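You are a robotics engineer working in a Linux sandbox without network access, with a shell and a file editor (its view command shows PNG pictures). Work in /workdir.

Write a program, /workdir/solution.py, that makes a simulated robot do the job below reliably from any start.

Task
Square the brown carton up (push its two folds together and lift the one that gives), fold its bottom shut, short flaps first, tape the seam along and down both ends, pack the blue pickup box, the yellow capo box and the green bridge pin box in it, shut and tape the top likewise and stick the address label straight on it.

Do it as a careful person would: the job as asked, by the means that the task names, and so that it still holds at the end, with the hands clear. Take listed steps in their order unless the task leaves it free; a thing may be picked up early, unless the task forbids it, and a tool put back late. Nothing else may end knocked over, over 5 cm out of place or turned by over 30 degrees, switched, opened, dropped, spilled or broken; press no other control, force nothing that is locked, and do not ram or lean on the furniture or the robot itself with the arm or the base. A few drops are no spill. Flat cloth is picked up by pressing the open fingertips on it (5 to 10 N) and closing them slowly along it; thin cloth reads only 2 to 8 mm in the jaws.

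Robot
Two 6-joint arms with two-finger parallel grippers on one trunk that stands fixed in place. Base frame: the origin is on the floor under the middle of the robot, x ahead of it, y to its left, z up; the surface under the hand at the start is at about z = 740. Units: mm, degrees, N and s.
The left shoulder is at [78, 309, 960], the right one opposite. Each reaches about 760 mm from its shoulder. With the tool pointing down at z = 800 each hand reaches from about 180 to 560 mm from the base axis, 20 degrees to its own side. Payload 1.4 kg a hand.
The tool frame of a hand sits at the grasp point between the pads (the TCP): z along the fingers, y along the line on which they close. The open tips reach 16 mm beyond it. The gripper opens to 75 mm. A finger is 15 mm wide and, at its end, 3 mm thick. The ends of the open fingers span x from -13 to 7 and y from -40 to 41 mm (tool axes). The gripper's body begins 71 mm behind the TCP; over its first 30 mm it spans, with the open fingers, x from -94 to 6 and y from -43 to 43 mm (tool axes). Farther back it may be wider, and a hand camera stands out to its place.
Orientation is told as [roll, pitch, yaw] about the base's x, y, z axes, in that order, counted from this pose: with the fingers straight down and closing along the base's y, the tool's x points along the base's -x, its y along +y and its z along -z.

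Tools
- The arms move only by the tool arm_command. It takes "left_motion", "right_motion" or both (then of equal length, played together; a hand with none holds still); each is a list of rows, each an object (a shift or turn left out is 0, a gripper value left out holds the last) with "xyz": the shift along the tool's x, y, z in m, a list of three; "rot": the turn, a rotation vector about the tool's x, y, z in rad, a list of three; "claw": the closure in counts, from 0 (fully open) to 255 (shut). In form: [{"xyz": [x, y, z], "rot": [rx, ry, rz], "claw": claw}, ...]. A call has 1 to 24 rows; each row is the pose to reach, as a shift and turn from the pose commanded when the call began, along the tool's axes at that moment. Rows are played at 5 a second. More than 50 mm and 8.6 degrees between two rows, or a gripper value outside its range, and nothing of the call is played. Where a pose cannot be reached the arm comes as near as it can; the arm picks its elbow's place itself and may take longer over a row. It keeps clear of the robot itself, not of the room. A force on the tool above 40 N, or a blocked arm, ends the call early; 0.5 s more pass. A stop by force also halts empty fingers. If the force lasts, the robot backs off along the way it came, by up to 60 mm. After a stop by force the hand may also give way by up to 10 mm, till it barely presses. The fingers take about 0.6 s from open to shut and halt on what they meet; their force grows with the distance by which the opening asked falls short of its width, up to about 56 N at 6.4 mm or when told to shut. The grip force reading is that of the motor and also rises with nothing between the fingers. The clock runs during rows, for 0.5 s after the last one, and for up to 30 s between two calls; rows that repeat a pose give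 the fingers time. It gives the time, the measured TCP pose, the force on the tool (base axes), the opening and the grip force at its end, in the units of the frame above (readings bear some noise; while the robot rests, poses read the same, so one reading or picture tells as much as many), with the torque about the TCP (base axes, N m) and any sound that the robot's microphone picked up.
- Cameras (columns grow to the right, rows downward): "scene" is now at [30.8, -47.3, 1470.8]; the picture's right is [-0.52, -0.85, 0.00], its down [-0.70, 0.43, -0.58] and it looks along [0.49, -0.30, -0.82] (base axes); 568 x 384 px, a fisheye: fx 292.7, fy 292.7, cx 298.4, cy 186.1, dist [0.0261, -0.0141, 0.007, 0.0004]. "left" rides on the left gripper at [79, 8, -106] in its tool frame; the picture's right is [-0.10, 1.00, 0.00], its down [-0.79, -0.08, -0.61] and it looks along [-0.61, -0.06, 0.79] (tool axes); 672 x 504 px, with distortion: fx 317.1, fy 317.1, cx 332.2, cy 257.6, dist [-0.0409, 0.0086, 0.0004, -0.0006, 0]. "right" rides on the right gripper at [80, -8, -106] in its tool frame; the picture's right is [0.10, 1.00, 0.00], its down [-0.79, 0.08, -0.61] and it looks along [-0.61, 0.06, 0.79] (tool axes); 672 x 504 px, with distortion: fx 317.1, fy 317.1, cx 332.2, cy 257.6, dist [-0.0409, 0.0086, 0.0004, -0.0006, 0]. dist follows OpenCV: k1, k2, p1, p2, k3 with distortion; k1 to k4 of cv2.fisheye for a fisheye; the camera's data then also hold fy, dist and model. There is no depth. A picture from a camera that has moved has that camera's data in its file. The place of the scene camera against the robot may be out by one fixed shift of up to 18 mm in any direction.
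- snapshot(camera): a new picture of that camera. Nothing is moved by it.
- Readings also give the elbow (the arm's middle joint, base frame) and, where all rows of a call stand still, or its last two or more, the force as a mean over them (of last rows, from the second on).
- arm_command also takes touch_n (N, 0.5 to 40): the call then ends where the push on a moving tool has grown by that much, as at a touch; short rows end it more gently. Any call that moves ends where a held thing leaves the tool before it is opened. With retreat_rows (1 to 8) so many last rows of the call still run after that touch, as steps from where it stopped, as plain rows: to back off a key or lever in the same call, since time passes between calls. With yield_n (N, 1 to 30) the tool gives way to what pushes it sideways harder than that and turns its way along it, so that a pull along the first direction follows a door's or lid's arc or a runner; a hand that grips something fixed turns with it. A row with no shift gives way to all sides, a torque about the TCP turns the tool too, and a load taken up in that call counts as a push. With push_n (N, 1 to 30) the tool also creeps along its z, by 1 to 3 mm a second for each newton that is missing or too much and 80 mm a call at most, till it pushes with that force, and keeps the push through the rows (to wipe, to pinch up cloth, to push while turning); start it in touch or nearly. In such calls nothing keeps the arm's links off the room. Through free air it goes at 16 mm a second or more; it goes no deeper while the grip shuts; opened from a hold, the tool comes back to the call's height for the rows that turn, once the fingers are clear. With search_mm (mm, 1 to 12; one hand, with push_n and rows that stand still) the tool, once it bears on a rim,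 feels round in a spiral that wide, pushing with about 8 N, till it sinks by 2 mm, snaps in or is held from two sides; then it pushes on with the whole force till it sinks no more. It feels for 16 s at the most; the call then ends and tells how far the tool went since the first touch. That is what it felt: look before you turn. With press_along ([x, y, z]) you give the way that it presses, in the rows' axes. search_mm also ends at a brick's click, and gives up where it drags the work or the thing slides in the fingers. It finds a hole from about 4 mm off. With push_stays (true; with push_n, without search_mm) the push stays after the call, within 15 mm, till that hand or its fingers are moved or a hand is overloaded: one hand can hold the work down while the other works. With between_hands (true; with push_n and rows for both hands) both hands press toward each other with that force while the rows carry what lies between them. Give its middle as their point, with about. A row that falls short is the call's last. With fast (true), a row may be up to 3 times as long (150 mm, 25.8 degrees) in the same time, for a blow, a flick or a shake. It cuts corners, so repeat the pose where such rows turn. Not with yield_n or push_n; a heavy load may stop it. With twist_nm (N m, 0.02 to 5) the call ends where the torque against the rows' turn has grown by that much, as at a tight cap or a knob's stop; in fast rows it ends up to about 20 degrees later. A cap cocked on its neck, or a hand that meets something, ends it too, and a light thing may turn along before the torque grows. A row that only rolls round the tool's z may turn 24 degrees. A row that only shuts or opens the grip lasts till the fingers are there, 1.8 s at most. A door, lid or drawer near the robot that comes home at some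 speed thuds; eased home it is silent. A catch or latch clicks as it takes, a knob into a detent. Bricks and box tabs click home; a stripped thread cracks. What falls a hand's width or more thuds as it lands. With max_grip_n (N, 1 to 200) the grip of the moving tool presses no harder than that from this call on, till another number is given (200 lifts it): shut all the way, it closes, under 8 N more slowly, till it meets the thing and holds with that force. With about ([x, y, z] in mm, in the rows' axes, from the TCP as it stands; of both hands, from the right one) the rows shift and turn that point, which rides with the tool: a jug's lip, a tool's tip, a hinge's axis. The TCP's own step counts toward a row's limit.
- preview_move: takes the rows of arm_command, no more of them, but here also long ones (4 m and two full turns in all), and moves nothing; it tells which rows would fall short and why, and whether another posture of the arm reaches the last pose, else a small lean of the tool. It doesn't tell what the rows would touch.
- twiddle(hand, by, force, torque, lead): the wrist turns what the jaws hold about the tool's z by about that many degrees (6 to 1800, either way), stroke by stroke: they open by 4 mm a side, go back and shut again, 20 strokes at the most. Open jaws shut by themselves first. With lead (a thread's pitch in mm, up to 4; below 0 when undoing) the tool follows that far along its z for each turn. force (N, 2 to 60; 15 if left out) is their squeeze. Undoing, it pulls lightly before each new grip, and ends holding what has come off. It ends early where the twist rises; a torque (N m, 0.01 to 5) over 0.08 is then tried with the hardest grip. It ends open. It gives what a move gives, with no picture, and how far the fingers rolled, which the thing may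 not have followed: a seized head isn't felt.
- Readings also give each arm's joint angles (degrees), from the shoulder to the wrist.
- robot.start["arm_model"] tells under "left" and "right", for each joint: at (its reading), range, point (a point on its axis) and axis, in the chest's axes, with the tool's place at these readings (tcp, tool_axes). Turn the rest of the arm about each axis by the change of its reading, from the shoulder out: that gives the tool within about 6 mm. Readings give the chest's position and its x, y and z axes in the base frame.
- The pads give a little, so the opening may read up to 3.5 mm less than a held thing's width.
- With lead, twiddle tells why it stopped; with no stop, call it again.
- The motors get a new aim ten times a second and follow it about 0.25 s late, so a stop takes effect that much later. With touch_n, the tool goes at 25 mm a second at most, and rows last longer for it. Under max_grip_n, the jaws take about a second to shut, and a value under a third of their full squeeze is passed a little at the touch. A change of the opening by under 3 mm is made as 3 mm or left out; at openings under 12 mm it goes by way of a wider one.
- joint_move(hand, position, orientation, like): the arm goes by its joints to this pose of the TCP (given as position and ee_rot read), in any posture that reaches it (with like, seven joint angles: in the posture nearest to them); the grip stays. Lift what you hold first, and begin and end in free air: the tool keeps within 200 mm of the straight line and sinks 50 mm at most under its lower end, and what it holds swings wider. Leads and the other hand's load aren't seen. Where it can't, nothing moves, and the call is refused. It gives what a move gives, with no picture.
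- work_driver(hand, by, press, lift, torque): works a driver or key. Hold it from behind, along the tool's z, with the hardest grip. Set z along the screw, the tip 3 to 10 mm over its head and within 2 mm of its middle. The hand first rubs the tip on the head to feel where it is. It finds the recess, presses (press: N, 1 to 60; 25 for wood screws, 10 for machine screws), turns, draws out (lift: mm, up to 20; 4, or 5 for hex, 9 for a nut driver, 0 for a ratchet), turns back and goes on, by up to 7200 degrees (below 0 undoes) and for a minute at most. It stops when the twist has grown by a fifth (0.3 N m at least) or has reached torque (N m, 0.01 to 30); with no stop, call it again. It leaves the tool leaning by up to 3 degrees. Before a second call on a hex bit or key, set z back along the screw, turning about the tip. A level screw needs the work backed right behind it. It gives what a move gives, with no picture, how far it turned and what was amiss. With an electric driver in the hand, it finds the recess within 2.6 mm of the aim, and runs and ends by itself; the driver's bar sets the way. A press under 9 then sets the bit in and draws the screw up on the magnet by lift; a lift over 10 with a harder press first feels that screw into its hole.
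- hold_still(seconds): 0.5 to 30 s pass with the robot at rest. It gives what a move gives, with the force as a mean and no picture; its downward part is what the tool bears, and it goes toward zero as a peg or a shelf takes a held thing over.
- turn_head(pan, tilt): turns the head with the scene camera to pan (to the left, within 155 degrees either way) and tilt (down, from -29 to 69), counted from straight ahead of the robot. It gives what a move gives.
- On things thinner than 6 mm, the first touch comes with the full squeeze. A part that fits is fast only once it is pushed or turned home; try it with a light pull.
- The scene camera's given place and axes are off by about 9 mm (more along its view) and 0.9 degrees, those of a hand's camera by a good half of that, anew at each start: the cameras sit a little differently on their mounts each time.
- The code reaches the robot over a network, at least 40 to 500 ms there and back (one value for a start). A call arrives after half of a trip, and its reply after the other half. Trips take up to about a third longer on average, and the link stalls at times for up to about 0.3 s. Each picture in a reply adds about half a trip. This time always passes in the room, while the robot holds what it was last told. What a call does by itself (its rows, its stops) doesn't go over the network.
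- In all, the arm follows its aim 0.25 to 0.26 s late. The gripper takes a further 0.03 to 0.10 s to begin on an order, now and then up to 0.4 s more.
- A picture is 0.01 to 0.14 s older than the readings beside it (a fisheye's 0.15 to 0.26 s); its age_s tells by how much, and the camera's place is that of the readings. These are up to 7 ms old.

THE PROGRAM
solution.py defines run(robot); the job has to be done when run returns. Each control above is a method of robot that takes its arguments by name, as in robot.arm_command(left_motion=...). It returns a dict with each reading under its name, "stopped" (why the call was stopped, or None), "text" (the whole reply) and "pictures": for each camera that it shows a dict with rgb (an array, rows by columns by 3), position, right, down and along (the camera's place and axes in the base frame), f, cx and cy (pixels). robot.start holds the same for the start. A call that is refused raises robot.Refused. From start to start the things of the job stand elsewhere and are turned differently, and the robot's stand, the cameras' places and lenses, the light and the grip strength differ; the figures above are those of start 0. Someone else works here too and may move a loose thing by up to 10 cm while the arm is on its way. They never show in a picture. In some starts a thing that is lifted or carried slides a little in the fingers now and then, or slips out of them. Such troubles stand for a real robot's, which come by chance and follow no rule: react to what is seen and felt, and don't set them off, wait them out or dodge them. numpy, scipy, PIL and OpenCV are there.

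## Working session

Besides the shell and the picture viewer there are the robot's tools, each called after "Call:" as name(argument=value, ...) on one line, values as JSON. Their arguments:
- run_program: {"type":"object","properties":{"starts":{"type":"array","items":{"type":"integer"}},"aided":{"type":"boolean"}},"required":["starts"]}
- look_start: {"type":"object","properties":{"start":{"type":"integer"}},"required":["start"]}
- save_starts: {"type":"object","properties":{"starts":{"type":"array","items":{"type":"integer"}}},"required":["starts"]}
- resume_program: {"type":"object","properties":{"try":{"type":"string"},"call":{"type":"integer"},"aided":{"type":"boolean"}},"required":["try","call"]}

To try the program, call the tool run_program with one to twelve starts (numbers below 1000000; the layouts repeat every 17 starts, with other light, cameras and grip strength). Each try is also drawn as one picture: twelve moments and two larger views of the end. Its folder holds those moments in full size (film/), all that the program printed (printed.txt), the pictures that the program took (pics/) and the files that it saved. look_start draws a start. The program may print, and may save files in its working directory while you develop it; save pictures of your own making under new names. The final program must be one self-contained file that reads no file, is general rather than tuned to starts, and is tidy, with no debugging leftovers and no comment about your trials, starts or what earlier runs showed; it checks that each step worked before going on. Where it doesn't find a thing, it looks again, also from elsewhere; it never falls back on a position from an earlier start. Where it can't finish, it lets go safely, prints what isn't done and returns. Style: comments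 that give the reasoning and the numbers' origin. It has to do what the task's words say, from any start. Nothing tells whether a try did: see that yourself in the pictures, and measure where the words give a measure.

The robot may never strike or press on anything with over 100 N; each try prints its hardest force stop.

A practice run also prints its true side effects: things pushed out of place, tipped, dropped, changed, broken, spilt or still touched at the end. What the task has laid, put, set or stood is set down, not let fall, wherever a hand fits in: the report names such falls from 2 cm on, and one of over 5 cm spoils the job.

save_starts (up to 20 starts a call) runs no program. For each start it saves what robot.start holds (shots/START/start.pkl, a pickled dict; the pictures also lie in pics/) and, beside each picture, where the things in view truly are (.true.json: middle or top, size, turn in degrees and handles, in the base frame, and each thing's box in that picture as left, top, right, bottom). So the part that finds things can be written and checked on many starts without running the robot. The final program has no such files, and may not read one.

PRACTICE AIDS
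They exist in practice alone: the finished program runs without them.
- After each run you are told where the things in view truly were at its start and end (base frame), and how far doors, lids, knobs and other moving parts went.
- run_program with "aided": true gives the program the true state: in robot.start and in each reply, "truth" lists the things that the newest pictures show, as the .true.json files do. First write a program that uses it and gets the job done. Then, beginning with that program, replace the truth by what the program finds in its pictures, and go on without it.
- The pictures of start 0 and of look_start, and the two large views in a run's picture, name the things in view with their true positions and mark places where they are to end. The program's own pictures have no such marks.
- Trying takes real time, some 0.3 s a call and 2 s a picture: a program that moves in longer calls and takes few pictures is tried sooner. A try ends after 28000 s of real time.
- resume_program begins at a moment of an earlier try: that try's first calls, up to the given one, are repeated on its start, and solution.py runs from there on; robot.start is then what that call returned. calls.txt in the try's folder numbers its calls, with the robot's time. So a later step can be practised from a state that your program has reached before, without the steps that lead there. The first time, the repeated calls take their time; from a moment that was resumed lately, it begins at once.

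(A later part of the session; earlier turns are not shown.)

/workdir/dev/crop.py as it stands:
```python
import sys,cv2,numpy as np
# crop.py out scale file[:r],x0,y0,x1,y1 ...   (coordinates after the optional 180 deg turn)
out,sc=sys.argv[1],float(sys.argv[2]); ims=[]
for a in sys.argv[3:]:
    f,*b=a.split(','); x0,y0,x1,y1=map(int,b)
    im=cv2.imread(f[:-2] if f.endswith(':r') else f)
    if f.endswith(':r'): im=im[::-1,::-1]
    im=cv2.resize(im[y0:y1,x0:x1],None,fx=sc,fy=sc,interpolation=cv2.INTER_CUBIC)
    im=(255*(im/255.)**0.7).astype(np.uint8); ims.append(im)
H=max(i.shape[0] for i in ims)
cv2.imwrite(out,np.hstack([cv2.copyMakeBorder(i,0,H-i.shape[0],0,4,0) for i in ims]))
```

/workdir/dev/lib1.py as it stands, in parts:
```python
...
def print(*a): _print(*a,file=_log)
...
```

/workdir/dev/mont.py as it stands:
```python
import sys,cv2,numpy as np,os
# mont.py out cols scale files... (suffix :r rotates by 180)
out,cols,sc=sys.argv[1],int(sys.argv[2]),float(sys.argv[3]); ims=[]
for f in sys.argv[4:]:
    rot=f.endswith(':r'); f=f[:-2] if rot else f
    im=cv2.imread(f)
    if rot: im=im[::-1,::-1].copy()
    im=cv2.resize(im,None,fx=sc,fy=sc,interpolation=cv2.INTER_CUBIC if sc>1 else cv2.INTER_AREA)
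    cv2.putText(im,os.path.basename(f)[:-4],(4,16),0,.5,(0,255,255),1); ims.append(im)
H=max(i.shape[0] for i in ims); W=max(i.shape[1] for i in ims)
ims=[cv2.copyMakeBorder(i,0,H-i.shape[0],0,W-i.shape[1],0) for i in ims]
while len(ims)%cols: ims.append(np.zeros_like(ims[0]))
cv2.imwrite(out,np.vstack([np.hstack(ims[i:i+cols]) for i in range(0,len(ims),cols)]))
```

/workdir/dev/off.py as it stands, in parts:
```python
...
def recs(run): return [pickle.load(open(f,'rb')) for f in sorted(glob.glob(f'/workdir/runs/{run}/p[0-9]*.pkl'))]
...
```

```bash
cd /workdir; cat src/e_job.py; cat dev/devlib.py dev/b.py dev/dry.py; cat dev/lg.sh
```

```text
# --------------------------------------------------------------------- the job

def stowed(arm):
    """A pose beside the trunk, from which the arm hides nothing of the table."""
    return Pose([90, -560 * arm.side, 950], rpy(0, 0, -120 if arm.side > 0 else 85))


def leaning(toward, by, camera):
    """Tool axes with the fingers leaning from straight down, and the camera on the given side."""
    return axes(sind(by) * unit(toward) - cosd(by) * Z, np.asarray(camera, float))


def touching(spot, inward, R):
    """The pose at which the foremost edge of the shut fingertips meets a face at this spot."""
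    return tip_at(spot - (abs(inward @ R[:, :2]) @ [7.5, 3]) * inward, R)


def finger_outline():
    """Points along the edges of the shut fingers' first 5 cm, in the tool frame."""
    ends, roots = np.vstack([finger_points(0, side) for side in (1, -1)]).reshape(2, 2, 4, 3).swapaxes(0, 1)
    return (ends + np.linspace(0, 0.6, 48)[:, None, None, None] * (roots - ends)).reshape(-1, 3)


OUTLINE = finger_outline()


def against(flap, end, along, lever, R, force):
    """The pose at which the shut fingers push a flap with their tip this far from its crease.

    Where they lean over the flap's edge, they bear on that instead, like a wedge; the push is square
    to the faces that touch. Also gives the wedge's slope.
    """
    points = (OUTLINE - TIP * Z) @ R.T @ flap.R + [along, end * (lever - FLAP / 2), 0]
    first, less = (points[np.argmax(np.where(end * points[:, 1] < FLAP / 2 - cut, points[:, 2], -np.inf))] for cut in (0, 8))
    pose, slope = tip_at(flap.at(along, end * (lever - FLAP / 2), -CARD / 2 - first[2]), R), (first[2] - less[2]) / 8
    return pose.pushing(force * flap.R @ [0, -end * slope, 1], flap.at(*first[:2])), slope


def pushed_to(upright, end, pose):
    """The angle to which fingers at this pose have pushed a flap, given as it stood upright."""
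    points = (pose.p + OUTLINE @ pose.R.T - upright.at(y=-end * FLAP / 2)) @ upright.R
    up, inward = end * points[:, 1], points[:, 2]
    radius = np.hypot(up, inward)
    return np.max(np.where(radius < FLAP, wrap(atan2d(inward, up) - 60) + 60 + atan2d(CARD / 2, radius), -90))


def pinching(arm, flap, end, slant, along, depth, back=0):
    """The pose at which a hand holds a long flap: coming from its own side, slanted to the flap's edge."""
    inward, u = -end * flap.R[:, 1], flap.R[:, 0] * arm.side * np.sign(flap.R[1, 0])
    return Pose(flap.p - (along + 10 * back) * u + (depth - FLAP / 2 - back * (depth + 22)) * inward,
                axes(cosd(slant) * u + sind(slant) * inward, cosd(slant) * inward - sind(slant) * u))


class Job:
    def __init__(self, robot):
        self.body = Body(robot)
        self.left, self.right = self.body.arms
        self.carton = None
        self.things = {}        # name: blocks of what else stands on the table
        self.load = {self.left: None, self.right: None}

    def other(self, arm):
        return self.left if arm is self.right else self.right

    def shape(self, arm, width=None):
        return Shape(arm, arm.width if width is None else width, self.load[arm])

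    def around(self, carton=None, without=(), other=None):
        """The obstacles: the things, the carton (as it is, or as given) and maybe another arm."""
        blocks = [b for name, some in self.things.items() if name not in without for b in some]
        return Obstacles(blocks + (carton or self.carton).blocks(without), other)

    def travel(self, goals, widths=None, exact=True):
        """Takes arms by free ways to their goals, one after the other."""
        for arm, goal in goals.items():
            other = self.other(arm)
            width = (widths or {}).get(arm, arm.width)
            arm.trim = np.zeros(6)
            rows = route(self.shape(arm, max(width, arm.width)), self.around(other=(self.shape(other), other.goal)),
                         arm.goal, goal)
            if not self.body.play({arm: rows}, widths):
                raise Trouble(f"the {arm.name} arm met something on its way")
        if exact:
            self.body.settle(*goals)

    # ---------------------------------------------------------------- squaring

    def square_up(self, shift=85.0):
        body, left, right, flat = self.body, self.left, self.right, self.carton
        u = flat.R[:, 0]

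        def at(angle):
            """The carton on its way up; it is pushed to the right to make room for the left hand."""
            return Carton(flat.p + u * shift * np.clip((angle - 88) / 4, 0, 1), flat.R, angle)

        def hold(angle, force, y, roll, R):
            # The left fingers lean toward the carton, so that only their lowest edge meets the fold:
            # on the upper layer, a push would hold the carton shut.
            late, raised = np.clip((angle - 88) / 4, 0, 1), np.clip((angle - 65) / 20, 0, 1)
            tip = at(angle).at(-LONG / 2 - 4 - 2 * raised, y, 3 - CARD + 18 * raised)
            return tip_at(tip, R @ rpy(-roll - late * (57 - roll), 0, 0)).pushing(force * u - np.clip((60 - angle) / 3, 0, 7) * Z, tip)

        def lead(angle, force, y, R):
            # The fold lies against the side of the right fingers, 18 mm up, where they are 10 mm from
            # their middle; from 110 degrees on, their tip bears on the wall.
            depth = np.clip(angle / 5, 4, 18)
            out = CARD + 3 + depth * max(0.385, -cosd(angle) / sind(angle))
            tip = at(angle).at(LONG / 2 + WIDE * cosd(angle) + out, y, WIDE * sind(angle) - depth)
            along = unit(at(angle).at(-LONG / 2, y) - tip) - np.clip((angle - 100) / 50, 0, 1) * Z
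            return tip_at(tip, R).pushing(force * unit(along), tip)

        near = {a: self.around(at(a)) for a in (2, 46, 88, 92, 135)}
        options = []
        for y, roll, pitch, yaw in itertools.product((0, -25, 25, -42, 42), (43, 37, 31), (0, 10, 20), (0, 12, -12)):
            way = (y, roll, flat.R @ rot_z(90 + yaw) @ rot_y(-pitch))
            stations = [(hold(2, 0, *way).shifted(-8 * u + 30 * Z), near[2]), (hold(2, 30, *way), near[88]),
                        (hold(92, 6, *way), near[92])]
            options.append((abs(y) / 300 + pitch / 100 + abs(yaw) / 100 + (43 - roll) / 40,
                            self.shape(left, 0), stations, way))
        by_left = best_of(options, "hold the left fold")
        options = []
        for pitch, yaw in itertools.product((0, 15, 28, -12), (0, 15, -15)):
            way = (by_left[0], flat.R @ rot_z(90 + yaw) @ rpy(0, -pitch, 0))
            stations = [(lead(a, f, *way), near[a]) for a, f in ((2, 30), (46, 10), (88, 5), (92, 5), (135, 8))]
            options.append((abs(pitch) / 100 + abs(yaw) / 100, self.shape(right, 0), stations, way))
        by_right = best_of(options, "lead the right fold")

        def push(*steps, speed=40):
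            body.play({left: [hold(a, f * (0.7 if a > 40 else 1), *by_left) for a, f in steps],
                       right: [lead(a, f, *by_right) for a, f in steps]})

        def ramp(a, b, n):
            return np.linspace(a, b, n + 1)[1:]

        foot, fold = hold(2, 0, *by_left).pushing(7 * Z), lead(2, 0, *by_right)
        foot = Pose(foot.p, foot.R)
        self.travel({left: foot.shifted(-9 * u + 30 * Z), right: fold.shifted(10 * u + 30 * Z)}, {left: 0, right: 0}, False)
        body.move({left: foot.shifted(-8 * u + 3 * Z), right: fold.shifted(10 * u + 2 * Z)}, speed=30)
        body.settle(left, right, within=2)
        body.move({left: foot.shifted(-2 * Z).pushing(2 * u), right: lead(2, 2, *by_right)}, speed=15)
        def span():
            return np.linalg.norm(np.subtract(*(arm.pose.p + TIP * arm.pose.R[:, 2] for arm in body.arms)))

        push(*ramp((2, 2), (2, 10), 4), *ramp((2, 10), (11, 13), 5), (11, 13), (11, 13))
        flat_span = span()
        for force in (28, 33, 36):
            push(*ramp((11, 13), (13, force), 7), (13, force), (13, force), *ramp((13, force), (24, 18), 4),
                 *ramp((24, 18), (36, 13), 5), (36, 13))
            DEV.note(force, round(span() - flat_span, 1)); self.check('f')  #dev
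            if span() < flat_span - 11:     # open to 36 degrees, the folds are 17 mm nearer
                break
            push(*ramp((36, 13), (11, 13), 9))
        else:
            raise Trouble("the carton does not open")
        push(*ramp((36, 13), (54, 6), 6), *ramp((54, 6), (88, 3), 12), *ramp((88, 3), (92, 3), 9))
        self.check('90')  #dev
        push(*ramp((92, 3), (120, 4), 10))
        self.check('120')  #dev
        push(*ramp((120, 4), (137, 6), 7))
        self.check('137')  #dev
        push(*ramp((137, 6), (137, 10), 4))
        self.check('137+')  #dev
        push(*ramp((137, 10), (132, 3), 4), *ramp((132, 3), (92, 0), 10))
        body.move({left: left.goal.shifted(-25 * u + 15 * Z), right: right.goal.shifted(40 * u + 10 * Z)}, speed=60)
        self.check('released')  #dev
        self.carton = at(92).folded(85)

    # ---------------------------------------------------------------- turning

    def slide(self, goal):
        """Moves the lying carton over the table between the fingertips, low down, where they don't skew it."""
        body, first = self.body, self.carton
        way, sense = first.way_to(goal, 12), np.sign(turn_of(goal.R @ first.R.T)[2])
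        near = [(carton, self.around(carton)) for carton in way[::4]]

        def press(arm, carton, gap, lean, aside, follow):
            wall = carton.wall(arm.name)
            spot = wall.at(x=np.sign(wall.R[2, 0]) * (32 - WIDE / 2), z=-CARD / 2) + 32 * sense * arm.side * np.cross(Z, carton.R[:, 0])
            u = rot_z(aside) @ (follow * carton.R[:, 0] + (1 - follow) * way[6].R[:, 0])
            return touching(spot, wall.R[:, 2], leaning(-arm.side * u, lean, np.cross(u, Z))).shifted(-gap * wall.R[:, 2])

        hows = {}
        for arm in body.arms:
            shape = self.shape(arm, 0)
            hows[arm] = best_of([(abs(how[0] - 32) / 60 + abs(how[1]) / 100 + (1 - how[2]) / 10, shape,
                                  [(press(arm, carton, 0, *how), around) for carton, around in near] +
                                  [(press(arm, carton, 15, *how), around) for carton, around in (near[0], near[-1])], how)
                                 for how in itertools.product((26, 32, 40, 50), (0, 15, -15, 30, -30), (1, 0.5, 0))], "slide the carton")
        self.travel({arm: press(arm, first, 15, *how) for arm, how in hows.items()}, dict.fromkeys(hows, 0))
        body.move({arm: press(arm, first, -5, *how) for arm, how in hows.items()}, speed=30)
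        self.check('held')  #dev
        body.play({arm: [press(arm, carton, -5, *how).pushing(1.5 * carton.wall(arm.name).R[:, 2]) for carton in way + way[-1:]]
                   for arm, how in hows.items()})
        body.move({arm: press(arm, goal, 15, *how) for arm, how in hows.items()}, speed=40)
        self.check('slid'); say('   plan', goal)  #dev
        self.carton = goal

    def stand_up(self, goal, ahead=25):
        """Takes the lying carton by the upper flap of its near end, and rolls it onto the goal.

        The flap's crease would not bear the carton, so its far edge stays on the table all the way.
        """
        body, arm, end, first = self.body, self.left, goal.upper_end, self.carton
        key = ("back" if first.R[2, 2] > 0 else "front", end)
        way = first.way_to(goal, 24)
        bends = np.interp(range(25), (0, 16, 24), (ahead, ahead, 0))
        near = [(carton, bend, self.around(carton, without=[key])) for carton, bend in zip(way[::4], bends[::4])]

        def grasp(carton, bend, back, slant, along, depth):
            flap, u = carton.flap(*key, -bend), carton.R[:, 0]
            inward = -end * flap.R[:, 1]
            return Pose(flap.p + along * u + (depth - FLAP / 2 - back * (depth + 22)) * inward - back * 10 * u,
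                        axes(cosd(slant) * u + sind(slant) * inward, inward))

        def entry(back, *how):
            return Pose(grasp(first, 0, back, *how).p, grasp(first, ahead, back, *how).R)

        shape = self.shape(arm, 30)
        how = best_of([(abs(how[1] + 20) / 150 + (18 - how[2]) / 30 + abs(how[0] - 30) / 60, shape,
                        [(entry(1, *how), near[0][2]), (entry(0, *how), near[0][2]), (grasp(goal, 0, 1, *how), near[-1][2])] +
                        [(grasp(carton, bend, 0, *how), around) for carton, bend, around in near], how)
                       for how in itertools.product((22, 30, 40, 50), (0, -20, -40), (18, 12))], "hold a flap")
        self.travel({arm: entry(1, *how)}, {arm: 40})
        body.move({arm: entry(0, *how)}, speed=50)
        self.check('in')  #dev
        body.move({arm: grasp(first, ahead, 0, *how)}, speed=30, widths={arm: 0})
        body.grip({arm: 0})
        self.check('gripped')  #dev
        DEV.note('width', arm.width)  #dev
        for k in range(1, 25, 4):
            body.play({arm: [grasp(carton, bend, 0, *how).pushing(Z) for carton, bend in zip(way[k:k + 4], bends[k:])]})
            self.check('turn'); say('   plan', way[k + 3]); DEV.note('       ', arm.pose.p - arm.goal.p, turn_of(arm.pose.R @ arm.goal.R.T))  #dev
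        body.move({arm: grasp(goal, 0, 0, *how)})
        body.grip({arm: 24})
        body.move({arm: grasp(goal, 0, 1, *how)}, speed=60)
        self.check('let go')  #dev
        self.carton = goal

    # ---------------------------------------------------------------- folding

    def hold_flap(self, arm, side):
        """Takes an upright long flap in the jaws. Returns the pose at which the hand is off it again."""
        end, shape = self.carton.upper_end, self.shape(arm, 30)
        flap, around = self.carton.flap(side, end), self.around(without=[(side, end)])
        how = best_of([(abs(how[0] - 45) / 100 + abs(88 - how[1]) / 50, shape,
                        [(pinching(arm, flap, end, *how, back), around) for back in (0, 1)], how)
                       for how in itertools.product((22, 30, 38, 45, 55, 65, 78, 90), (88, 75, 60, 45), (18,))], "hold a flap")
        self.travel({arm: pinching(arm, flap, end, *how, 1)}, {arm: 34})
        self.body.move({arm: pinching(arm, flap, end, *how)}, speed=60)
        self.body.grip({arm: 0})
        return pinching(arm, flap, end, *how, 1)

    def fold_short(self, arm):
        """Folds the short flap on this arm's side, while the other hand holds the near long flap."""
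        body, carton, other = self.body, self.carton, self.other(arm)
        end, inward, holding, held = carton.upper_end, -arm.side * carton.R[:, 0], other.goal, carton.near_side
        near = -carton.wall(held).R[:, 2]

        def bent(angle):
            return carton.folded(np.interp(angle, (0, 25), (carton.square, 89)), held).bent({(arm.name, end): angle})

        def on_flap(angle, force, lean, pitch, spin):
            flap, late = bent(angle).flap(arm.name, end), np.interp(angle, (55, 100), (0, 1))
            lean = np.interp(angle, (100, 140), (lean, 0.7 * lean))
< truncated lines 267-277 >
... (90, 70, 110))], "fold a short flap")

        def push(poses):
            body.play({arm: poses, other: [holding.pushing(-pose.force * [1, 1, 0], pose.p) for pose in poses]})

        def note(what):  #dev
            self.check(what); f = self.seen.flap(arm.name, end); tip = arm.pose.p + 16 * arm.pose.R[:, 2]  #dev
            DEV.note('      ', *[(a.pose.p - a.goal.p) for a in body.arms], 'F', arm.force_at(tip) @ f.R, 'tip', (tip - f.p) @ f.R)  #dev
        self.travel({arm: on_flap(-18, 0, *how)}, {arm: 0})
        push([on_flap(a, np.interp(a, (0, 35), (1, 5.5)), *how) for a in np.arange(-14, 47, 5)])
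        note('46')  #dev
        push([on_flap(a, 5, *how) for a in np.arange(50, 99, 4)])
        note('98')  #dev
        push([on_flap(102, 5, *how).pushing(n * carton.R[:, 0] * np.sign(near @ np.cross(Z, carton.R[:, 0]))) for n in (1, 2, 2, 0, -2, -2, 0, 2, 2, 1)])
        note('wiggled')  #dev
        push([on_flap(a, 5, *how) for a in (*range(105, 150, 5), 148, 148)])
        note('148')  #dev
        push([on_flap(a, np.interp(a, (80, 145), (0, 4)), *how) for a in range(140, 60, -10)])
        body.move({arm: arm.goal.shifted(30 * Z)})
        self.check('released')  #dev
        self.carton = bent(85)

    def bend(self, arm, key, on_flap, first, last, usual, brace):
        """Pushes a flap round in steps, harder where it lags, so the push never points far from its way.

        on_flap(angle, force) is the hand's pose, usual(angle) the force that the crease takes, and
        brace(pose) the other hand's pose. That hand also tells how far the carton gives way.
        """
        other, upright = self.other(arm), self.carton.flap(*key, 0)
        angle, aim, force, extra, anchor, shift = first, first, 0.0, 0.0, other.pose.p, NONE
        while angle < last - 5:
            before, aim = (aim, force), min(max(angle, first) + 14, last)
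            force = usual(aim) + extra
            poses = [on_flap(*step).shifted(shift) for step in np.linspace(before, (aim, force), 5)[1:]]
            self.body.play({arm: poses, other: [brace(pose) for pose in poses]})
            shift = upright.R[:, 2] * (upright.R[:, 2] @ (other.pose.p - anchor))
            angle = pushed_to(upright, key[1], arm.pose.shifted(-shift))
            self.check(f'bend {aim:.0f} {force:.1f} -> {angle:.0f}'); DEV.note('      ', *[(a.pose.p - a.goal.p, a.force_at(a.pose.p + 16 * a.pose.R[:, 2])) for a in self.body.arms])  #dev
            extra = max(0, extra + np.clip((aim - angle - 3) / 4, -2, 2))
            if extra > 8:
                raise Trouble("a flap is jammed")

    def fold_long(self, skip=False):
        """Folds the far long flap against a brace on the near wall, then the near one."""
        body, left, right, carton = self.body, self.left, self.right, self.carton
        end, u = carton.upper_end, carton.R[:, 0]
        sides = {right: carton.far_side, left: carton.near_side}
        wall = carton.wall(sides[left])

        def hand(arm, lean, heading, roll):
            toward = -arm.side * rot_z(-arm.side * heading) @ u
            return leaning(toward, lean, -toward) @ rot_z(roll)

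        def on_flap(arm, angle, force, *how):
            flap = carton.flap(sides[arm], end, angle)
            along = arm.side * np.sign(flap.R[:, 0] @ u) * np.interp(angle, (30, 80), (0, 14))
            return against(flap, end, along, np.interp(angle, (30, 80), (56, 60)), hand(arm, *how), force)

        def brace(gap, *how):
            return touching(wall.at(y=end * (TALL / 2 - 12), z=-CARD / 2 - gap), wall.R[:, 2], hand(left, *how))

        def bent(far, near):
            return carton.bent({(sides[right], end): max(far, 0), (sides[left], end): max(near, 0)})

        def usual(angle):
            return np.interp(angle, (0, 22, 45), (1, 7, 8.5))

        angles, ways = (-18, 15, 50, 90), list(itertools.product((30, 40, 50), (0, 15, 30, 45, 60), range(-90, 91, 15)))
        shape, near = self.shape(right, 0), [self.around(bent(a, 0), [(sides[right], end)]) for a in angles]
        far = best_of([(abs(how[0] - 40) / 60 + how[1] / 100 + abs(on_flap(right, 0, 0, *how)[1] - 0.7) / 1.5, shape,
                        [(on_flap(right, a, 8 * (a > 0), *how)[0], around) for a, around in zip(angles, near)], how)
                       for how in ways], "fold the far flap")
        holding = on_flap(right, 90, 12, *far)[0]
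        shape, near = self.shape(left, 0), [self.around(bent(90, a), [(sides[left], end)], (self.shape(right, 0), holding)) for a in angles]
        close = best_of([(abs(how[0] - 40) / 60 + how[1] / 100 + abs(on_flap(left, 0, 0, *how)[1] - 0.7) / 1.5, shape,
                          [(on_flap(left, a, 8 * (a > 0), *how)[0], around) for a, around in zip(angles, near)], how)
                         for how in ways], "fold the near flap")
        near = self.around(other=(self.shape(right, 0), *(on_flap(right, a, 0, *far)[0] for a in angles)))
        bracing = best_of([(abs(how[0] - 45) / 60 + abs(how[1] - 45) / 100 + abs(how[2] - close[2]) / 300, shape,
                            [(brace(gap, *how), near) for gap in (0, 15)], how) for how in ways], "brace the carton")

        if not skip:
            self.travel({left: brace(15, *bracing), right: on_flap(right, -18, 0, *far)[0]}, dict.fromkeys(sides, 0))
            body.move({left: brace(0, *bracing)}, speed=30)
            self.bend(right, (sides[right], end), lambda a, f: on_flap(right, a, f, *far)[0], -10, 90, usual,
                      lambda pose: brace(0, *bracing).pushing(max(0, -pose.force @ wall.R[:, 2]) * wall.R[:, 2]))
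        holding = right.goal if skip else holding
        self.carton = bent(90, 0)
        self.travel({left: on_flap(left, -18, 0, *close)[0]})
        self.bend(left, (sides[left], end), lambda a, f: on_flap(left, a, f, *close)[0], -10, 90, usual,
                  lambda pose: holding.pushing(-0.6 * pose.force * [1, 1, 0]))
        body.move({arm: Pose(arm.pose.p + 60 * Z, arm.goal.R) for arm in sides}, speed=40)
        self.check('released')  #dev
        self.carton = bent(52, 52)

    def check(self, what):  #dev
        self.seen = true_carton(self, getattr(self, 'seen', self.carton)); say(what, self.seen)  #dev


import os, time, warnings
warnings.simplefilter('ignore')
np.set_printoptions(precision=1, suppress=True, linewidth=200)
class Dev:
    """development hooks: logging, state saving for resume"""
    def __init__(s):
        s.f = open('log.txt', 'w', buffering=1) if os.path.exists('.link') else None
        s.n = 0; s.truth = {}; s.states = {}; s.pics = []; s.keep = False; s.t0 = time.time(); s.quiet = False
    def note(s, *a): print(*a, file=s.f)
    def hook(s, robot):
        dev = s
        class Proxy:
            start = robot.start; Refused = robot.Refused
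            def __getattr__(p, name):
                def g(**kw):
                    dev.n += 1; r = getattr(robot, name)(**kw); dev.eat(r); return r
                return g
        s.eat(robot.start); return Proxy()
    def eat(s, r):
        for t in r.get('truth', []): s.truth[t['name']] = dict(t, n=s.n)
    def moved(s, b, paths):
        r = b.reply
        if r['stopped']: s.note(s.n, 'STOP', r['stopped'], [l for l in r['text'].split('\n') if ':' not in l[:30] or 'short' in l][:3])
        extra = [l for l in r['text'].split('\n') if any(w in l for w in ('sound', 'heard', 'short', 'clear of'))]
        if extra: s.note(s.n, 'TEXT', extra)
        if not s.quiet:
            for a in paths: s.note(s.n, a.name[0], 'goal', a.goal.p, 'err', a.pose.p - a.goal.p, turn_of(a.pose.R @ a.goal.R.T), 'F', a.goal.force, r[a.name + '_contact_force'], 'w', a.width)
        s.save(b)
    def save(s, b):
        s.states[s.n] = pickle.dumps(dict(head=b.head, truth=s.truth, extra=getattr(s, 'extra', None), arms=[{k: (('P', v.__dict__) if isinstance(v, Pose) else v) for k, v in a.__dict__.items()} for a in b.arms]))
        pickle.dump(s.states, open('states.pkl', 'wb'))
    def restore(s, b):
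        if RESUME is None: return False
        import base64
        s.n = RESUME[0]; d = pickle.loads(base64.b64decode(RESUME[1])); b.head = d['head']; s.truth = {**d['truth'], **s.truth}; s.extra = d['extra']
        for a, v in zip(b.arms, d['arms']):
            for k, x in v.items(): setattr(a, k, Pose(**x[1]) if isinstance(x, tuple) and isinstance(x[0], str) else x)
        return True
    def looked(s, b, cam, r):
        c = r['pictures'][cam]; k = 1 if cam == 'scene' else -1
        cv2.imwrite(f'v{s.n:03d}{cam[0]}.jpg', c['rgb'][::k, ::k, ::-1], [1, 93])
        d = dict(c); d['rgb'] = cv2.imencode('.png', c['rgb'])[1]
        pickle.dump(dict(n=s.n, cam=cam, pic=d, reply={k: v for k, v in b.reply.items() if k not in ('pictures', 'truth', 'text')}, truth=r.get('truth'),
                         cal=([(a.offset, a.shift, a.camera) for a in b.arms], b.head)), open(f'p{s.n:03d}.pkl', 'wb'))
    def chose(s, what, e, score):
        shape, st, ans = s.best; txt = ''
        if e < 0.5:
            k = int(np.argmin([ease(shape, [x]) for x in st])); txt = f'station {k}/{len(st)} ' + why(st[k][1], shape, st[k][0])
        s.note('choose', what, round(e, 2), round(score, 2), [x for x in ans if np.ndim(x) == 0] if isinstance(ans, tuple) else '', txt)
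    def state(s, what=''):
        o = []
        for n, t in s.truth.items():
            if t['n'] < s.n - 2: continue
            if n == 'brown carton': o.insert(0, f"C{t['centre']} y{t['yaw']} t{t['tilt']}")
            elif n.startswith('brown carton') and 'now' in t: o.append(''.join(w[0] for w in n.split()[2:]).upper() + f"={t['now']:.0f}")
        s.note('   ', s.n, what, ' '.join(o[:1] + sorted(o[1:])))
def why(obs,shape,pose):
    points, radii, want = shape.spheres(pose)
    out = abs((points - obs.p[:, None]) @ obs.R) - obs.half[:, None]
    gap = (np.linalg.norm(np.maximum(out, 0), axis=2) + np.minimum(out.max(2), 0))-radii-want
    b,k=np.unravel_index(gap.argmin(),gap.shape)
    return f"room {shape.arm.room(pose):.0f} q {shape.arm.joints_for(pose).round()} gap {gap.min():.1f} block {b} {obs.p[b]} ball {shape.balls[k] if k<len(shape.balls) else k-len(shape.balls)}"
RESUME = None
DEV = Dev()
CAL11 = dict(left=([-0.15, 0.24, 0.18, 1.57, -0.64, -1.6], [3.6, -3.4, 0]), right=([0.29, -0.44, 0.44, 2.22, 1.09, -1.27], [8.06, -1.5, 0]))
def true_things(job):
    T = DEV.truth
    for n in ('blue pickup box', 'yellow capo box', 'green bridge pin box', 'label feeder', 'red tape gun'):
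        if n in T: job.things[n] = [Block(T[n]['centre'], rot_z(T[n]['yaw']), T[n]['size'])]
    if 'red tape gun' in T:
        g = job.things['red tape gun'][0]
        job.things['red tape gun'] = [Block(g.at(-90, -18), g.R, [126, 30, 40]), Block(g.at(30, 15), g.R, [88, 88, 58]), Block(g.at(100, -35), g.R @ rot_z(-25), [115, 40, 58])]
def dev_job(robot):
    job = Job(DEV.hook(robot)); b = job.body
    if not DEV.restore(b):
        for a in b.arms: a.offset, a.shift = map(np.array, CAL11[a.name])
        b.start_afresh()
        b.take(b.robot.turn_head(pan=-15, tilt=55))
        b.play({a: a.swing(a.goal, stowed(a)) for a in b.arms}); b.look('scene')
        DEV.truth.update({'red tape gun': dict(centre=[420, -524, 769], size=[307, 125, 58], yaw=2, n=0), 'label feeder': dict(centre=[610, 99, 777], size=[120, 118, 75], yaw=-85, n=0)})
    true_things(job); job.things['leaflet'] = [Block([675, -206, 873], rot_z(-86) @ rot_x(-20), [380, 10, 280])]
    return job
def true_carton(job, like):
    """the carton as the truth has it (hinge pivots give the axes)"""
    job.body.look('scene'); T = DEV.truth; c = T['brown carton']
    fresh = {k[13:]: t for k, t in T.items() if k.startswith('brown carton ') and t['n'] >= DEV.n - 1}
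    a = next((t['now'] if k != 'back wall' else 180 - t['now'] for k, t in fresh.items() if k.endswith('wall')), like.square)
    flaps = {**like.flaps, **{(k.split()[0], 1 if 'top' in k else -1): t['now'] for k, t in fresh.items() if k.endswith('flap')}}
    def model(x): return Carton(x[:3], turn(x[3:]) @ like.R, a, flaps)
    def res(x):
        m = model(x); r = [m.wall('front').p - c['centre']] if c['n'] >= DEV.n - 1 else []
        for k, t in fresh.items():
            if k.endswith('wall'): r.append(m.wall(k.split()[0]).p - t['centre'])
            elif k.endswith('flap'): r.append(m.flap(k.split()[0], 1 if 'top' in k else -1).p - t['centre'])
        return np.r_[np.ravel(r), x[3:] * 1e-3]
    s = least_squares(res, np.r_[like.p, 0, 0, 0]); m = model(s.x); m.miss = abs(s.fun).max(); return m
def say(what, m):
    m.miss = getattr(m, "miss", 0)
    DEV.note('   ', DEV.n, what, 'mid', m.middle, 'u', (m.R[:, 0] * 100).round(), 'v', (m.R[:, 1] * 100).round(), 'sq', round(m.square), 'low', round(m.lowest - TABLE, 1),
             ' '.join(f"{k[0][0].upper()}{'BT'[k[1] > 0]}{v:.0f}" for k, v in m.flaps.items() if abs(v) > 1.5), '' if m.miss < 3 else f'miss {m.miss:.0f}')
# b.py [run call] < experiment : build solution.py from src/*.py + dev hooks + the experiment on stdin
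import sys,pickle,glob,base64
lib=''.join(open(f).read() for f in sorted(glob.glob('/workdir/src/*.py')))+open('/workdir/dev/devlib.py').read()
if len(sys.argv)>2:
    h=pickle.load(open(f'/workdir/runs/{sys.argv[1]}/states.pkl','rb')); n=int(sys.argv[2])
    lib=lib.replace('RESUME = None',f'RESUME = ({n}, {base64.b64encode(h[n])!r})')
open('/workdir/solution.py','w').write(lib+sys.stdin.read())
# dry.py run call < experiment : builds solution.py (as b.py) and runs it on an ideal robot; planned carton stands in for the truth
import sys,subprocess,os,glob
exp=sys.stdin.read(); open("/workdir/tmp/last_exp.py","w").write(exp); subprocess.run([sys.executable,'/workdir/dev/b.py']+sys.argv[1:],input=exp,text=True)
os.chdir('/workdir/tmp'); exec(open('/workdir/solution.py').read()); src=open('/workdir/dev/off.py').read(); exec(src[src.index('class Fake'):])
rs=[d for d in recs(sys.argv[1]) if d['truth']]; d=min(rs,key=lambda d:abs(d['n']-int(sys.argv[2])-.6))
robot=Dry(d['reply']); first=[True]; real=true_carton
robot.snapshot=lambda camera:None; robot.hold_still=lambda seconds:robot.r
def true_carton(job,like):
    if not first: job.carton.miss=0; return job.carton
    first.clear(); DEV.truth.update({t['name']:dict(t,n=DEV.n) for t in d['truth']}); return real(job,like)
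Body.look=lambda *a:None; DEV.save=lambda b:None; Body.settle=lambda *a,**k:None
def note(*a):
    if a[0] in('choose','route','dry'): print(*a)
DEV.note=note; Dev.moved=lambda s,b,paths:(min(a.room(p) for a,ps in paths.items() for p in ps)<5) and print('  room',[(a.name,round(min(a.room(p) for p in ps))) for a,ps in paths.items()])
try: run(robot); print('dry ok', robot.rows/5,'s')
except Trouble as e: print('TROUBLE',e)
#!/bin/bash
# lg.sh [n] [width] [dir]
D=${3:-$(/workdir/dev/short.sh)}; sed 's/[A-Z][BT]F=-\?[01] //g; s/[A-Z][BT]F=-\?[01]$//; s/goal \[[^]]*\] //; s/  */ /g; s/\[ /[/g; s/\. / /g; s/ \]/]/g' $D/log.txt | tail -n ${1:-40} | cut -c1-${2:-130}; tail -5 $D/printed.txt
```

```bash
cd /workdir; sed -n 262,282p src/e_job.py; cat dev/off.py; cat dev/short.sh; ls runs/058_start11 | head -30; cat runs/058_start11/log.txt | tail -5 | cut -c1-200
```

```text
            return carton.folded(np.interp(angle, (0, 25), (carton.square, 89)), held).bent({(arm.name, end): angle})

        def on_flap(angle, force, lean, pitch, spin):
            flap, late = bent(angle).flap(arm.name, end), np.interp(angle, (55, 100), (0, 1))
            lean = np.interp(angle, (100, 140), (lean, 0.7 * lean))
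            R = axes(np.tan(np.radians([lean, pitch])) @ [inward, -near] - Z, near) @ rot_z(-late * spin * arm.side)
            beside = max(11 + np.tan(np.radians(pitch)) * (FLAP + 4 - 62 * cosd(angle)),
                         np.interp(angle + 12 * arm.side, (45, 100, 120, 150), (0, 90, 90, 65)))
            spot = flap.at(x=np.sign(flap.R[:, 0] @ near) * (WIDE / 2 - beside), y=end * (62 - FLAP / 2), z=-CARD / 2)
            return touching(spot, flap.R[:, 2], R).pushing(force * flap.R[:, 2], spot)

        shape = self.shape(arm, 0)
        around = {a: self.around(bent(max(a, 0)), other=(self.shape(other), holding)) for a in (-18, 15, 45, 70, 90, 115, 130, 147)}
        how = best_of([(abs(how[0] - 15) / 60 + how[1] / 30 + abs(how[2] - 90) / 200, shape,
                        [(on_flap(a, 5 * (a > 0), *how), room) for a, room in around.items()], how)
                       for how in itertools.product((5, 15, 25, 30, 35), (0, 4, 8, 12, 18, 24), (90, 70, 110))], "fold a short flap")

        def push(poses):
            body.play({arm: poses, other: [holding.pushing(-pose.force * [1, 1, 0], pose.p) for pose in poses]})

        def note(what):  #dev
# offline helper: from off import *  (library + loaders of saved pictures)
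import glob,sys
exec(''.join(open(f).read() for f in sorted(glob.glob('/workdir/src/*.py')))+open('/workdir/dev/devlib.py').read())
class Fake:
    def __init__(s,reply): s.start=reply
def recs(run): return [pickle.load(open(f,'rb')) for f in sorted(glob.glob(f'/workdir/runs/{run}/p[0-9]*.pkl'))]
def view_of(d,b=None,cal=False):
    b=b or Body(Fake(d['reply'])); b.take(d['reply'])
    if cal:
        for a,c in zip(b.arms,d['cal'][0]): a.offset,a.shift,a.camera=c
        b.head=d['cal'][1]
    p=dict(d['pic']); p['rgb']=cv2.imdecode(p['rgb'],1); return View(p,b,d['cam'])
class Dry:
    """a robot that goes exactly where it is told"""
    class Refused(Exception): pass
    def __init__(s,reply):
        s.start=s.r=dict(reply,stopped=None,text='',pictures={}); s.rows=0
        s.pose={h:Pose(reply[h+'_position'],rpy(*reply[h+'_ee_rot'])) for h in('left','right')}
    def arm_command(s,**k):
        s.r=dict(s.r)
        for h in s.pose:
            if h+'_motion' in k:
                m=k[h+'_motion'][-1]; P=s.pose[h]; P=s.pose[h]=Pose(P.p+P.R@m['xyz']*1000,P.R@turn(np.degrees(m['rot']))); n=len(k[h+'_motion'])
                s.r[h+'_position']=P.p; s.r[h+'_ee_rot']=Rotation.from_matrix(P.R@np.diag([-1.,1,-1])).as_euler('xyz',degrees=True)
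                if 'claw' in m: s.r[h+'_grip_width']=75*(1-m['claw']/255)
        s.rows+=n; return s.r
def dry_job(run='030_start11'):
    DEV.truth=pickle.load(open(f'/workdir/runs/{run}/truth.pkl','rb')); DEV.quiet=True; DEV.save=lambda b:None
    job=Job(Dry(recs(run)[0]['reply'])); true_things(job); c=DEV.truth['brown carton']
    job.carton=Carton([*c['centre'][:2],743.5],rot_z(c['yaw']),2); job.check=lambda w:None; job.body.settle=lambda *a,**k:None
    job.things['leaflet']=[Block(job.carton.at(0,290,130),job.carton.R@rot_x(-20),[380,10,280])]
    return job
#!/bin/bash
# newest run folder
ls -dt /workdir/runs/*/ | head -1
calls.txt
film
film.png
log.txt
p138.pkl
p142.pkl
p144.pkl
p146.pkl
p148.pkl
p150.pkl
p152.pkl
p154.pkl
pics
printed.txt
solution.py
states.pkl
v138s.jpg
v142s.jpg
v144s.jpg
v146s.jpg
v148s.jpg
v150s.jpg
v152s.jpg
v154s.jpg
    150 bend 66 8.5 -> 74 mid [ 441.5 -185.4  866. ] u [   1. -100.   -0.] v [  -0.    0. -100.] sq 90 low 0.4 FB70 FT-2 RB90 BB90 BT5 LB90 
       (array([-11.2,  -2.8, -11.4]), array([ 3.5,  2.6, -5.6])) (array([-1.7, -3.5, -2. ]), array([ -2.6,   0.6, -11.8]))
    152 bend 88 8.5 -> 99 mid [ 441.4 -185.4  866. ] u [   1. -100.    0.] v [  -0.   -0. -100.] sq 90 low 0.6 FB90 FT-2 RB90 BB90 BT5 LB90 
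       (array([-17.3,  -7.3,  -5.1]), array([ 1.9,  2.2, -7.5])) (array([-1.2, -3.8, -2.1]), array([ -1. ,   0.6, -11.7]))
    154 released mid [ 445.5 -182.2  866.2] u [  -1. -100.   -0.] v [  -0.    0. -100.] sq 88 low 0.3 FB46 RB88 BB53 BT2 LB88 
```

View /workdir/start0/pics/000_scene.png

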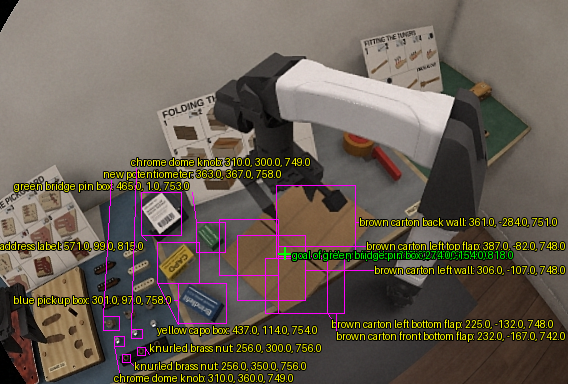

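```bash
cd /workdir; ls runs/051_start3/*.jpg; python3 dev/mont.py tmp/m.png 2 1.0 $(ls runs/051_start3/*.jpg | head -4); python3 dev/crop.py tmp/c.png 2 runs/058_start11/v154s.jpg,100,0,568,384
```

```text
runs/051_start3/v003r.jpg
runs/051_start3/v006r.jpg
runs/051_start3/v009r.jpg
runs/051_start3/v013r.jpg
runs/051_start3/v017r.jpg
runs/051_start3/v020r.jpg
runs/051_start3/v023r.jpg
runs/051_start3/v026r.jpg
runs/051_start3/v029r.jpg
runs/051_start3/v032r.jpg
```

View /workdir/tmp/m.png

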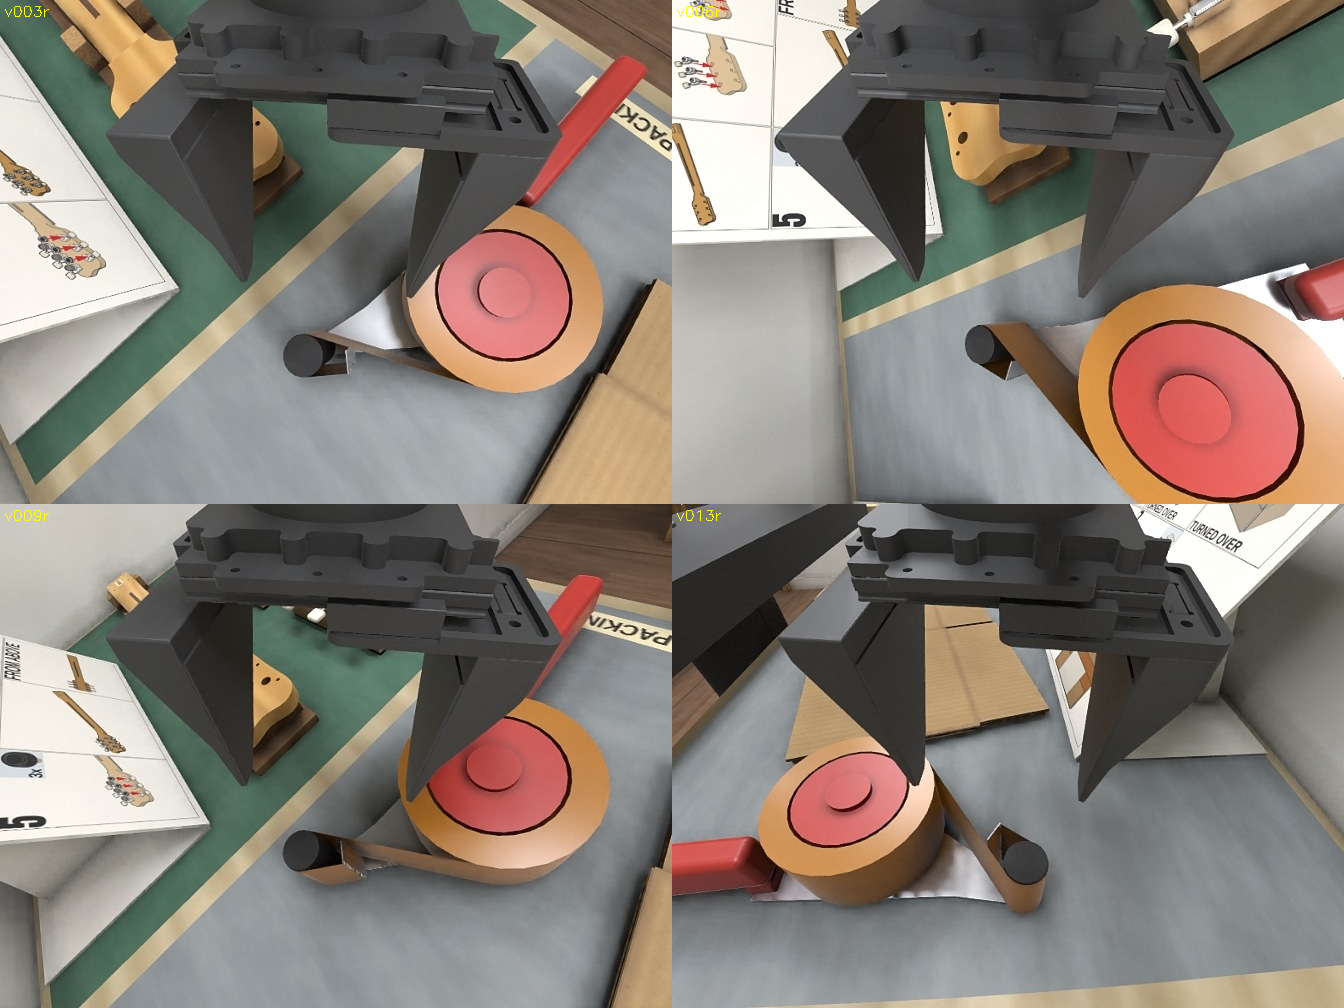

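View /workdir/tmp/c.png

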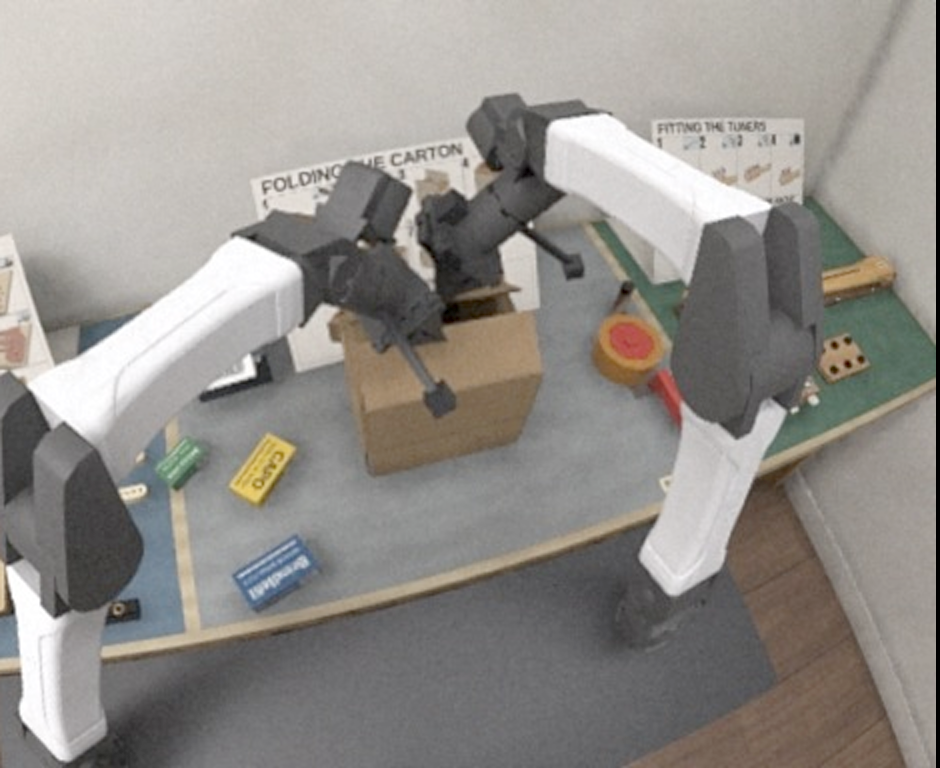

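```bash
cd /workdir; cat > tmp/t.py <<'E'
from off import *
d=recs('058_start11')[-1]
for t in d['truth']: print({k:v for k,v in t.items() if k!='box'})
E
dev/py tmp/t.py | cut -c1-330; ls runs | tail -5; cat runs/028*/solution.py | tail -60
```

```text
{'name': 'brown carton', 'centre': [369.0, -179.0, 866.0], 'size': [220.0, 101.0, 4.0], 'yaw': -91.0, 'tilt': 90, 'foot_top_z': [816.0, 917.0]}
{'name': 'blue pickup box', 'centre': [261.0, 81.0, 758.0], 'size': [100.0, 52.0, 36.0], 'yaw': 111.0, 'tilt': 0, 'foot_top_z': [740.0, 776.0]}
{'name': 'brown carton inside', 'top': [446.0, -180.0, 911.0], 'size': [208.0, 138.0], 'yaw': -91.0}
{'name': 'yellow capo box', 'centre': [411.0, 72.0, 754.0], 'size': [95.0, 48.0, 28.0], 'yaw': 136.0, 'tilt': 0, 'foot_top_z': [740.0, 768.0]}
{'name': 'green bridge pin box', 'centre': [453.0, 190.0, 753.0], 'size': [70.0, 42.0, 26.0], 'yaw': 128.0, 'tilt': 0, 'foot_top_z': [740.0, 766.0]}
{'name': 'address label', 'centre': [584.0, 97.0, 815.0], 'size': [76.0, 114.0, 0.0], 'yaw': -85.0, 'tilt': 0, 'foot_top_z': [814.0, 816.0]}
{'name': 'brown carton front bottom flap', 'centre': [397.0, -180.0, 943.0], 'handles': [[419.0, -144.0, 964.0]], 'moves': 'turns', 'axis': [0.01, 1.0, 0.0], 'pivot': [369.0, -179.0, 917.0], 'now': 46.5, 'shut_open': [90.0, 0.0]}
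{'name': 'brown carton back bottom flap', 'centre': [492.0, -185.0, 940.0], 'handles': [[468.0, -220.0, 958.0]], 'moves': 'turns', 'axis': [-0.01, -1.0, 0.0], 'pivot': [522.0, -185.0, 917.0], 'now': 53.1, 'shut_open': [90.0, 0.0]}
{'name': 'brown carton left bottom flap', 'centre': [446.0, -109.0, 915.0], 'handles': [[469.0, -139.0, 916.0]], 'moves': 'turns', 'axis': [1.0, -0.04, 0.0], 'pivot': [447.0, -70.0, 913.0], 'now': 88.0, 'shut_open': [90.0, 0.0]}
{'name': 'brown carton right bottom flap', 'centre': [445.0, -256.0, 914.0], 'handles': [[423.0, -225.0, 915.0]], 'moves': 'turns', 'axis': [-1.0, 0.04, 0.0], 'pivot': [444.0, -294.0, 913.0], 'now': 88.3, 'shut_open': [90.0, 0.0]}
{'name': 'brown carton back wall', 'centre': [522.0, -185.0, 866.0], 'moves': 'turns', 'axis': [0.0, 0.0, 1.0], 'pivot': [519.0, -295.0, 866.0], 'now': 91.5, 'shut_open': [90.0, 0.0]}
{'name': 'brown carton left wall', 'centre': [447.0, -70.0, 866.0], 'moves': 'turns', 'axis': [0.0, 0.0, 1.0], 'pivot': [522.0, -75.0, 866.0], 'now': 88.5, 'shut_open': [90.0, 0.0]}
{'name': 'brown carton right wall', 'centre': [444.0, -294.0, 866.0], 'moves': 'turns', 'axis': [0.0, 0.0, 1.0], 'pivot': [369.0, -289.0, 866.0], 'now': 88.5, 'shut_open': [90.0, 0.0]}
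{'name': 'brown carton front top flap', 'centre': [369.0, -179.0, 778.0], 'handles': [[370.0, -179.0, 748.0]], 'moves': 'turns', 'axis': [-0.01, -1.0, 0.0], 'pivot': [369.0, -179.0, 816.0], 'now': 0.7, 'shut_open': [90.0, 0.0]}
{'name': 'brown carton back top flap', 'centre': [521.0, -185.0, 778.0], 'handles': [[520.0, -185.0, 748.0]], 'moves': 'turns', 'axis': [0.01, 1.0, 0.0], 'pivot': [522.0, -185.0, 816.0], 'now': 1.7, 'shut_open': [90.0, 0.0]}
{'name': 'brown carton left top flap', 'centre': [447.0, -71.0, 782.0], 'handles': [[447.0, -72.0, 752.0]], 'moves': 'turns', 'axis': [-1.0, 0.04, 0.0], 'pivot': [447.0, -70.0, 820.0], 'now': 1.1, 'shut_open': [90.0, 0.0]}
054_start11
055_start11
056_start11
057_start11
058_start11
    return o
def tip(p,R): return np.array(p,float)-17*R[:,2],R
Z=np.array([0,0,1.])
def frame(tz,tx):
    tz=np.array(tz,float)/np.linalg.norm(tz); tx=np.array(tx,float)-tz*(tz@tx); tx/=np.linalg.norm(tx)
    return np.array([tx,np.cross(tz,tx),tz]).T
def side_pose(h,c,yaw,phi,beta,gap=0,cam=1):
    u=Rz(yaw)[:,0]; v=Rz(yaw)[:,1]; n=-SG[h]*u
    w=np.cos(np.radians(phi))*v+np.sin(np.radians(phi))*Z
    R=frame(np.cos(np.radians(beta))*n+np.sin(np.radians(beta))*w,cam*n)
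    return tip(c-n*(113.5+gap),R)
def jseg(h,a,b,step=42,turn=7.5):
    qa,qb=ik(h,*a),ik(h,*b)
    for n in range(1,99):
        ps=[fk(h,qa+(qb-qa)*i/n) for i in range(n+1)]
        if all(np.linalg.norm(p[0]-q[0])<step and np.degrees(Rot.from_matrix(p[1].T@q[1]).magnitude())<turn for p,q in zip(ps,ps[1:])): return ps[1:]
def _jmove(s,claw={},**tg):
    return s.play(claw=claw,**{h:jseg(h,s.cmd[h],t) for h,t in tg.items()})
Bot.jmove=_jmove
def stow(b):
    b.jmove(right=([90,-560,950],rpy(0,0,-120)),left=([90,560,950],rpy(0,0,85)))
SL=22
HG=Rz(180)@rpy(0,SL,0)
OFF=np.array([-211,34,0.])
def gunframe(s,al,cant=0):
    a=np.radians(al); gx=-np.sin(a)*s-np.cos(a)*Z; gy=-np.cos(a)*s+np.sin(a)*Z
    return Rot.from_rotvec(np.radians(cant)*s).as_matrix()@np.array([gx,gy,np.cross(gx,gy)]).T
def guncmd(roller,s,al,F=(0,0,0),cant=0):
    G=gunframe(s,al,cant); roller=np.array(roller,float)
    p=roller+G@OFF; R=G@HG; W=np.array([0,0,4.2]); F=np.array(F,float)
    return lean('right',p,R,F+W,np.cross(G@[80,25,0],W)/1000+np.cross(roller-p,F)/1000)
def gunnow(b,r=None):
    p,R=b.pose('right'); G=R@HG.T; o='   roller',p-G@OFF,'gz',G[:,2]*100,'al',round(np.degrees(np.arctan2(-G[1,0],-G[2,0])),1),'tilt',round(np.degrees(np.arccos(G[2,2])),1)
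    g=tr(r or b.last,'red tape gun')
    if g: o+=('TRUE tilt',g['tilt'],'yaw',g['yaw'],'true-read: handle',np.array(g['handles'][0])-(p+G@[-25,0,0]),'centre',np.array(g['centre'])-(p+G@[68.4,18.3,0]))
    print(*o)
def grab_gun(b):
    g={'yaw':2,'handles':[[327,-545.5,769]]}
    for d in range(0,40,2):
        R=Rz(g['yaw']+180+d)@rpy(0,SL,0); p=np.array(g['handles'][0])+Rz(g['yaw'])@[25,0,0]
        if min(margin('right',p,R),margin('right',p+Z*90,R))>2: break
    print('misalign',d)
    b.jmove(right=(p+Z*90,R),claw={'right':40}); b.servo(right=(p+Z*40,R),n=1)
    b.rel(right=[0,0,-40])
    b.play(right=[b.cmd['right']]*5,claw={'right':255})
    b.rel(right=[0,0,100],step=20)
def run(robot):
    b=Bot(robot); z=Z
    y=-86; u=Rz(y)[:,0]; v=Rz(y)[:,1];  o=np.array([386,-157,740.]); s=-u
    P=lambda a,bb,cc: o+a*u+bb*v+cc*z
    C=-3.5
    def g(a,h,F,al,step=6,n=0):
        b.move(right=guncmd(P(a,5,h),s,al,-z*F,C),step=step,turn=4)
        if n: b.play(right=[b.cmd['right']]*n)
    def see(tag):
        r=b.snap('left',tag); gunnow(b,r); print([t for t in r['truth'] if 'tape' in t['name'] and 'gun' not in t['name']], [l for l in b.last['text'].split('\n') if 'sound' in l or 'hear' in l])
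    for al,F,a0,a1 in ((-20,8,230,150),(-36,8,230,150),(0,18,230,130),(0,10,130,230),(50,10,250,190)):
        g(a0,70,0,al,step=30); g(a0,18,0,al); g(a0,18,F,al,step=10,n=3); gunnow(b); g(a1,18,F,al); gunnow(b); g(a1,70,0,al,step=15); see('a')
    print(b.last['text'])
    b.snap('scene')
```

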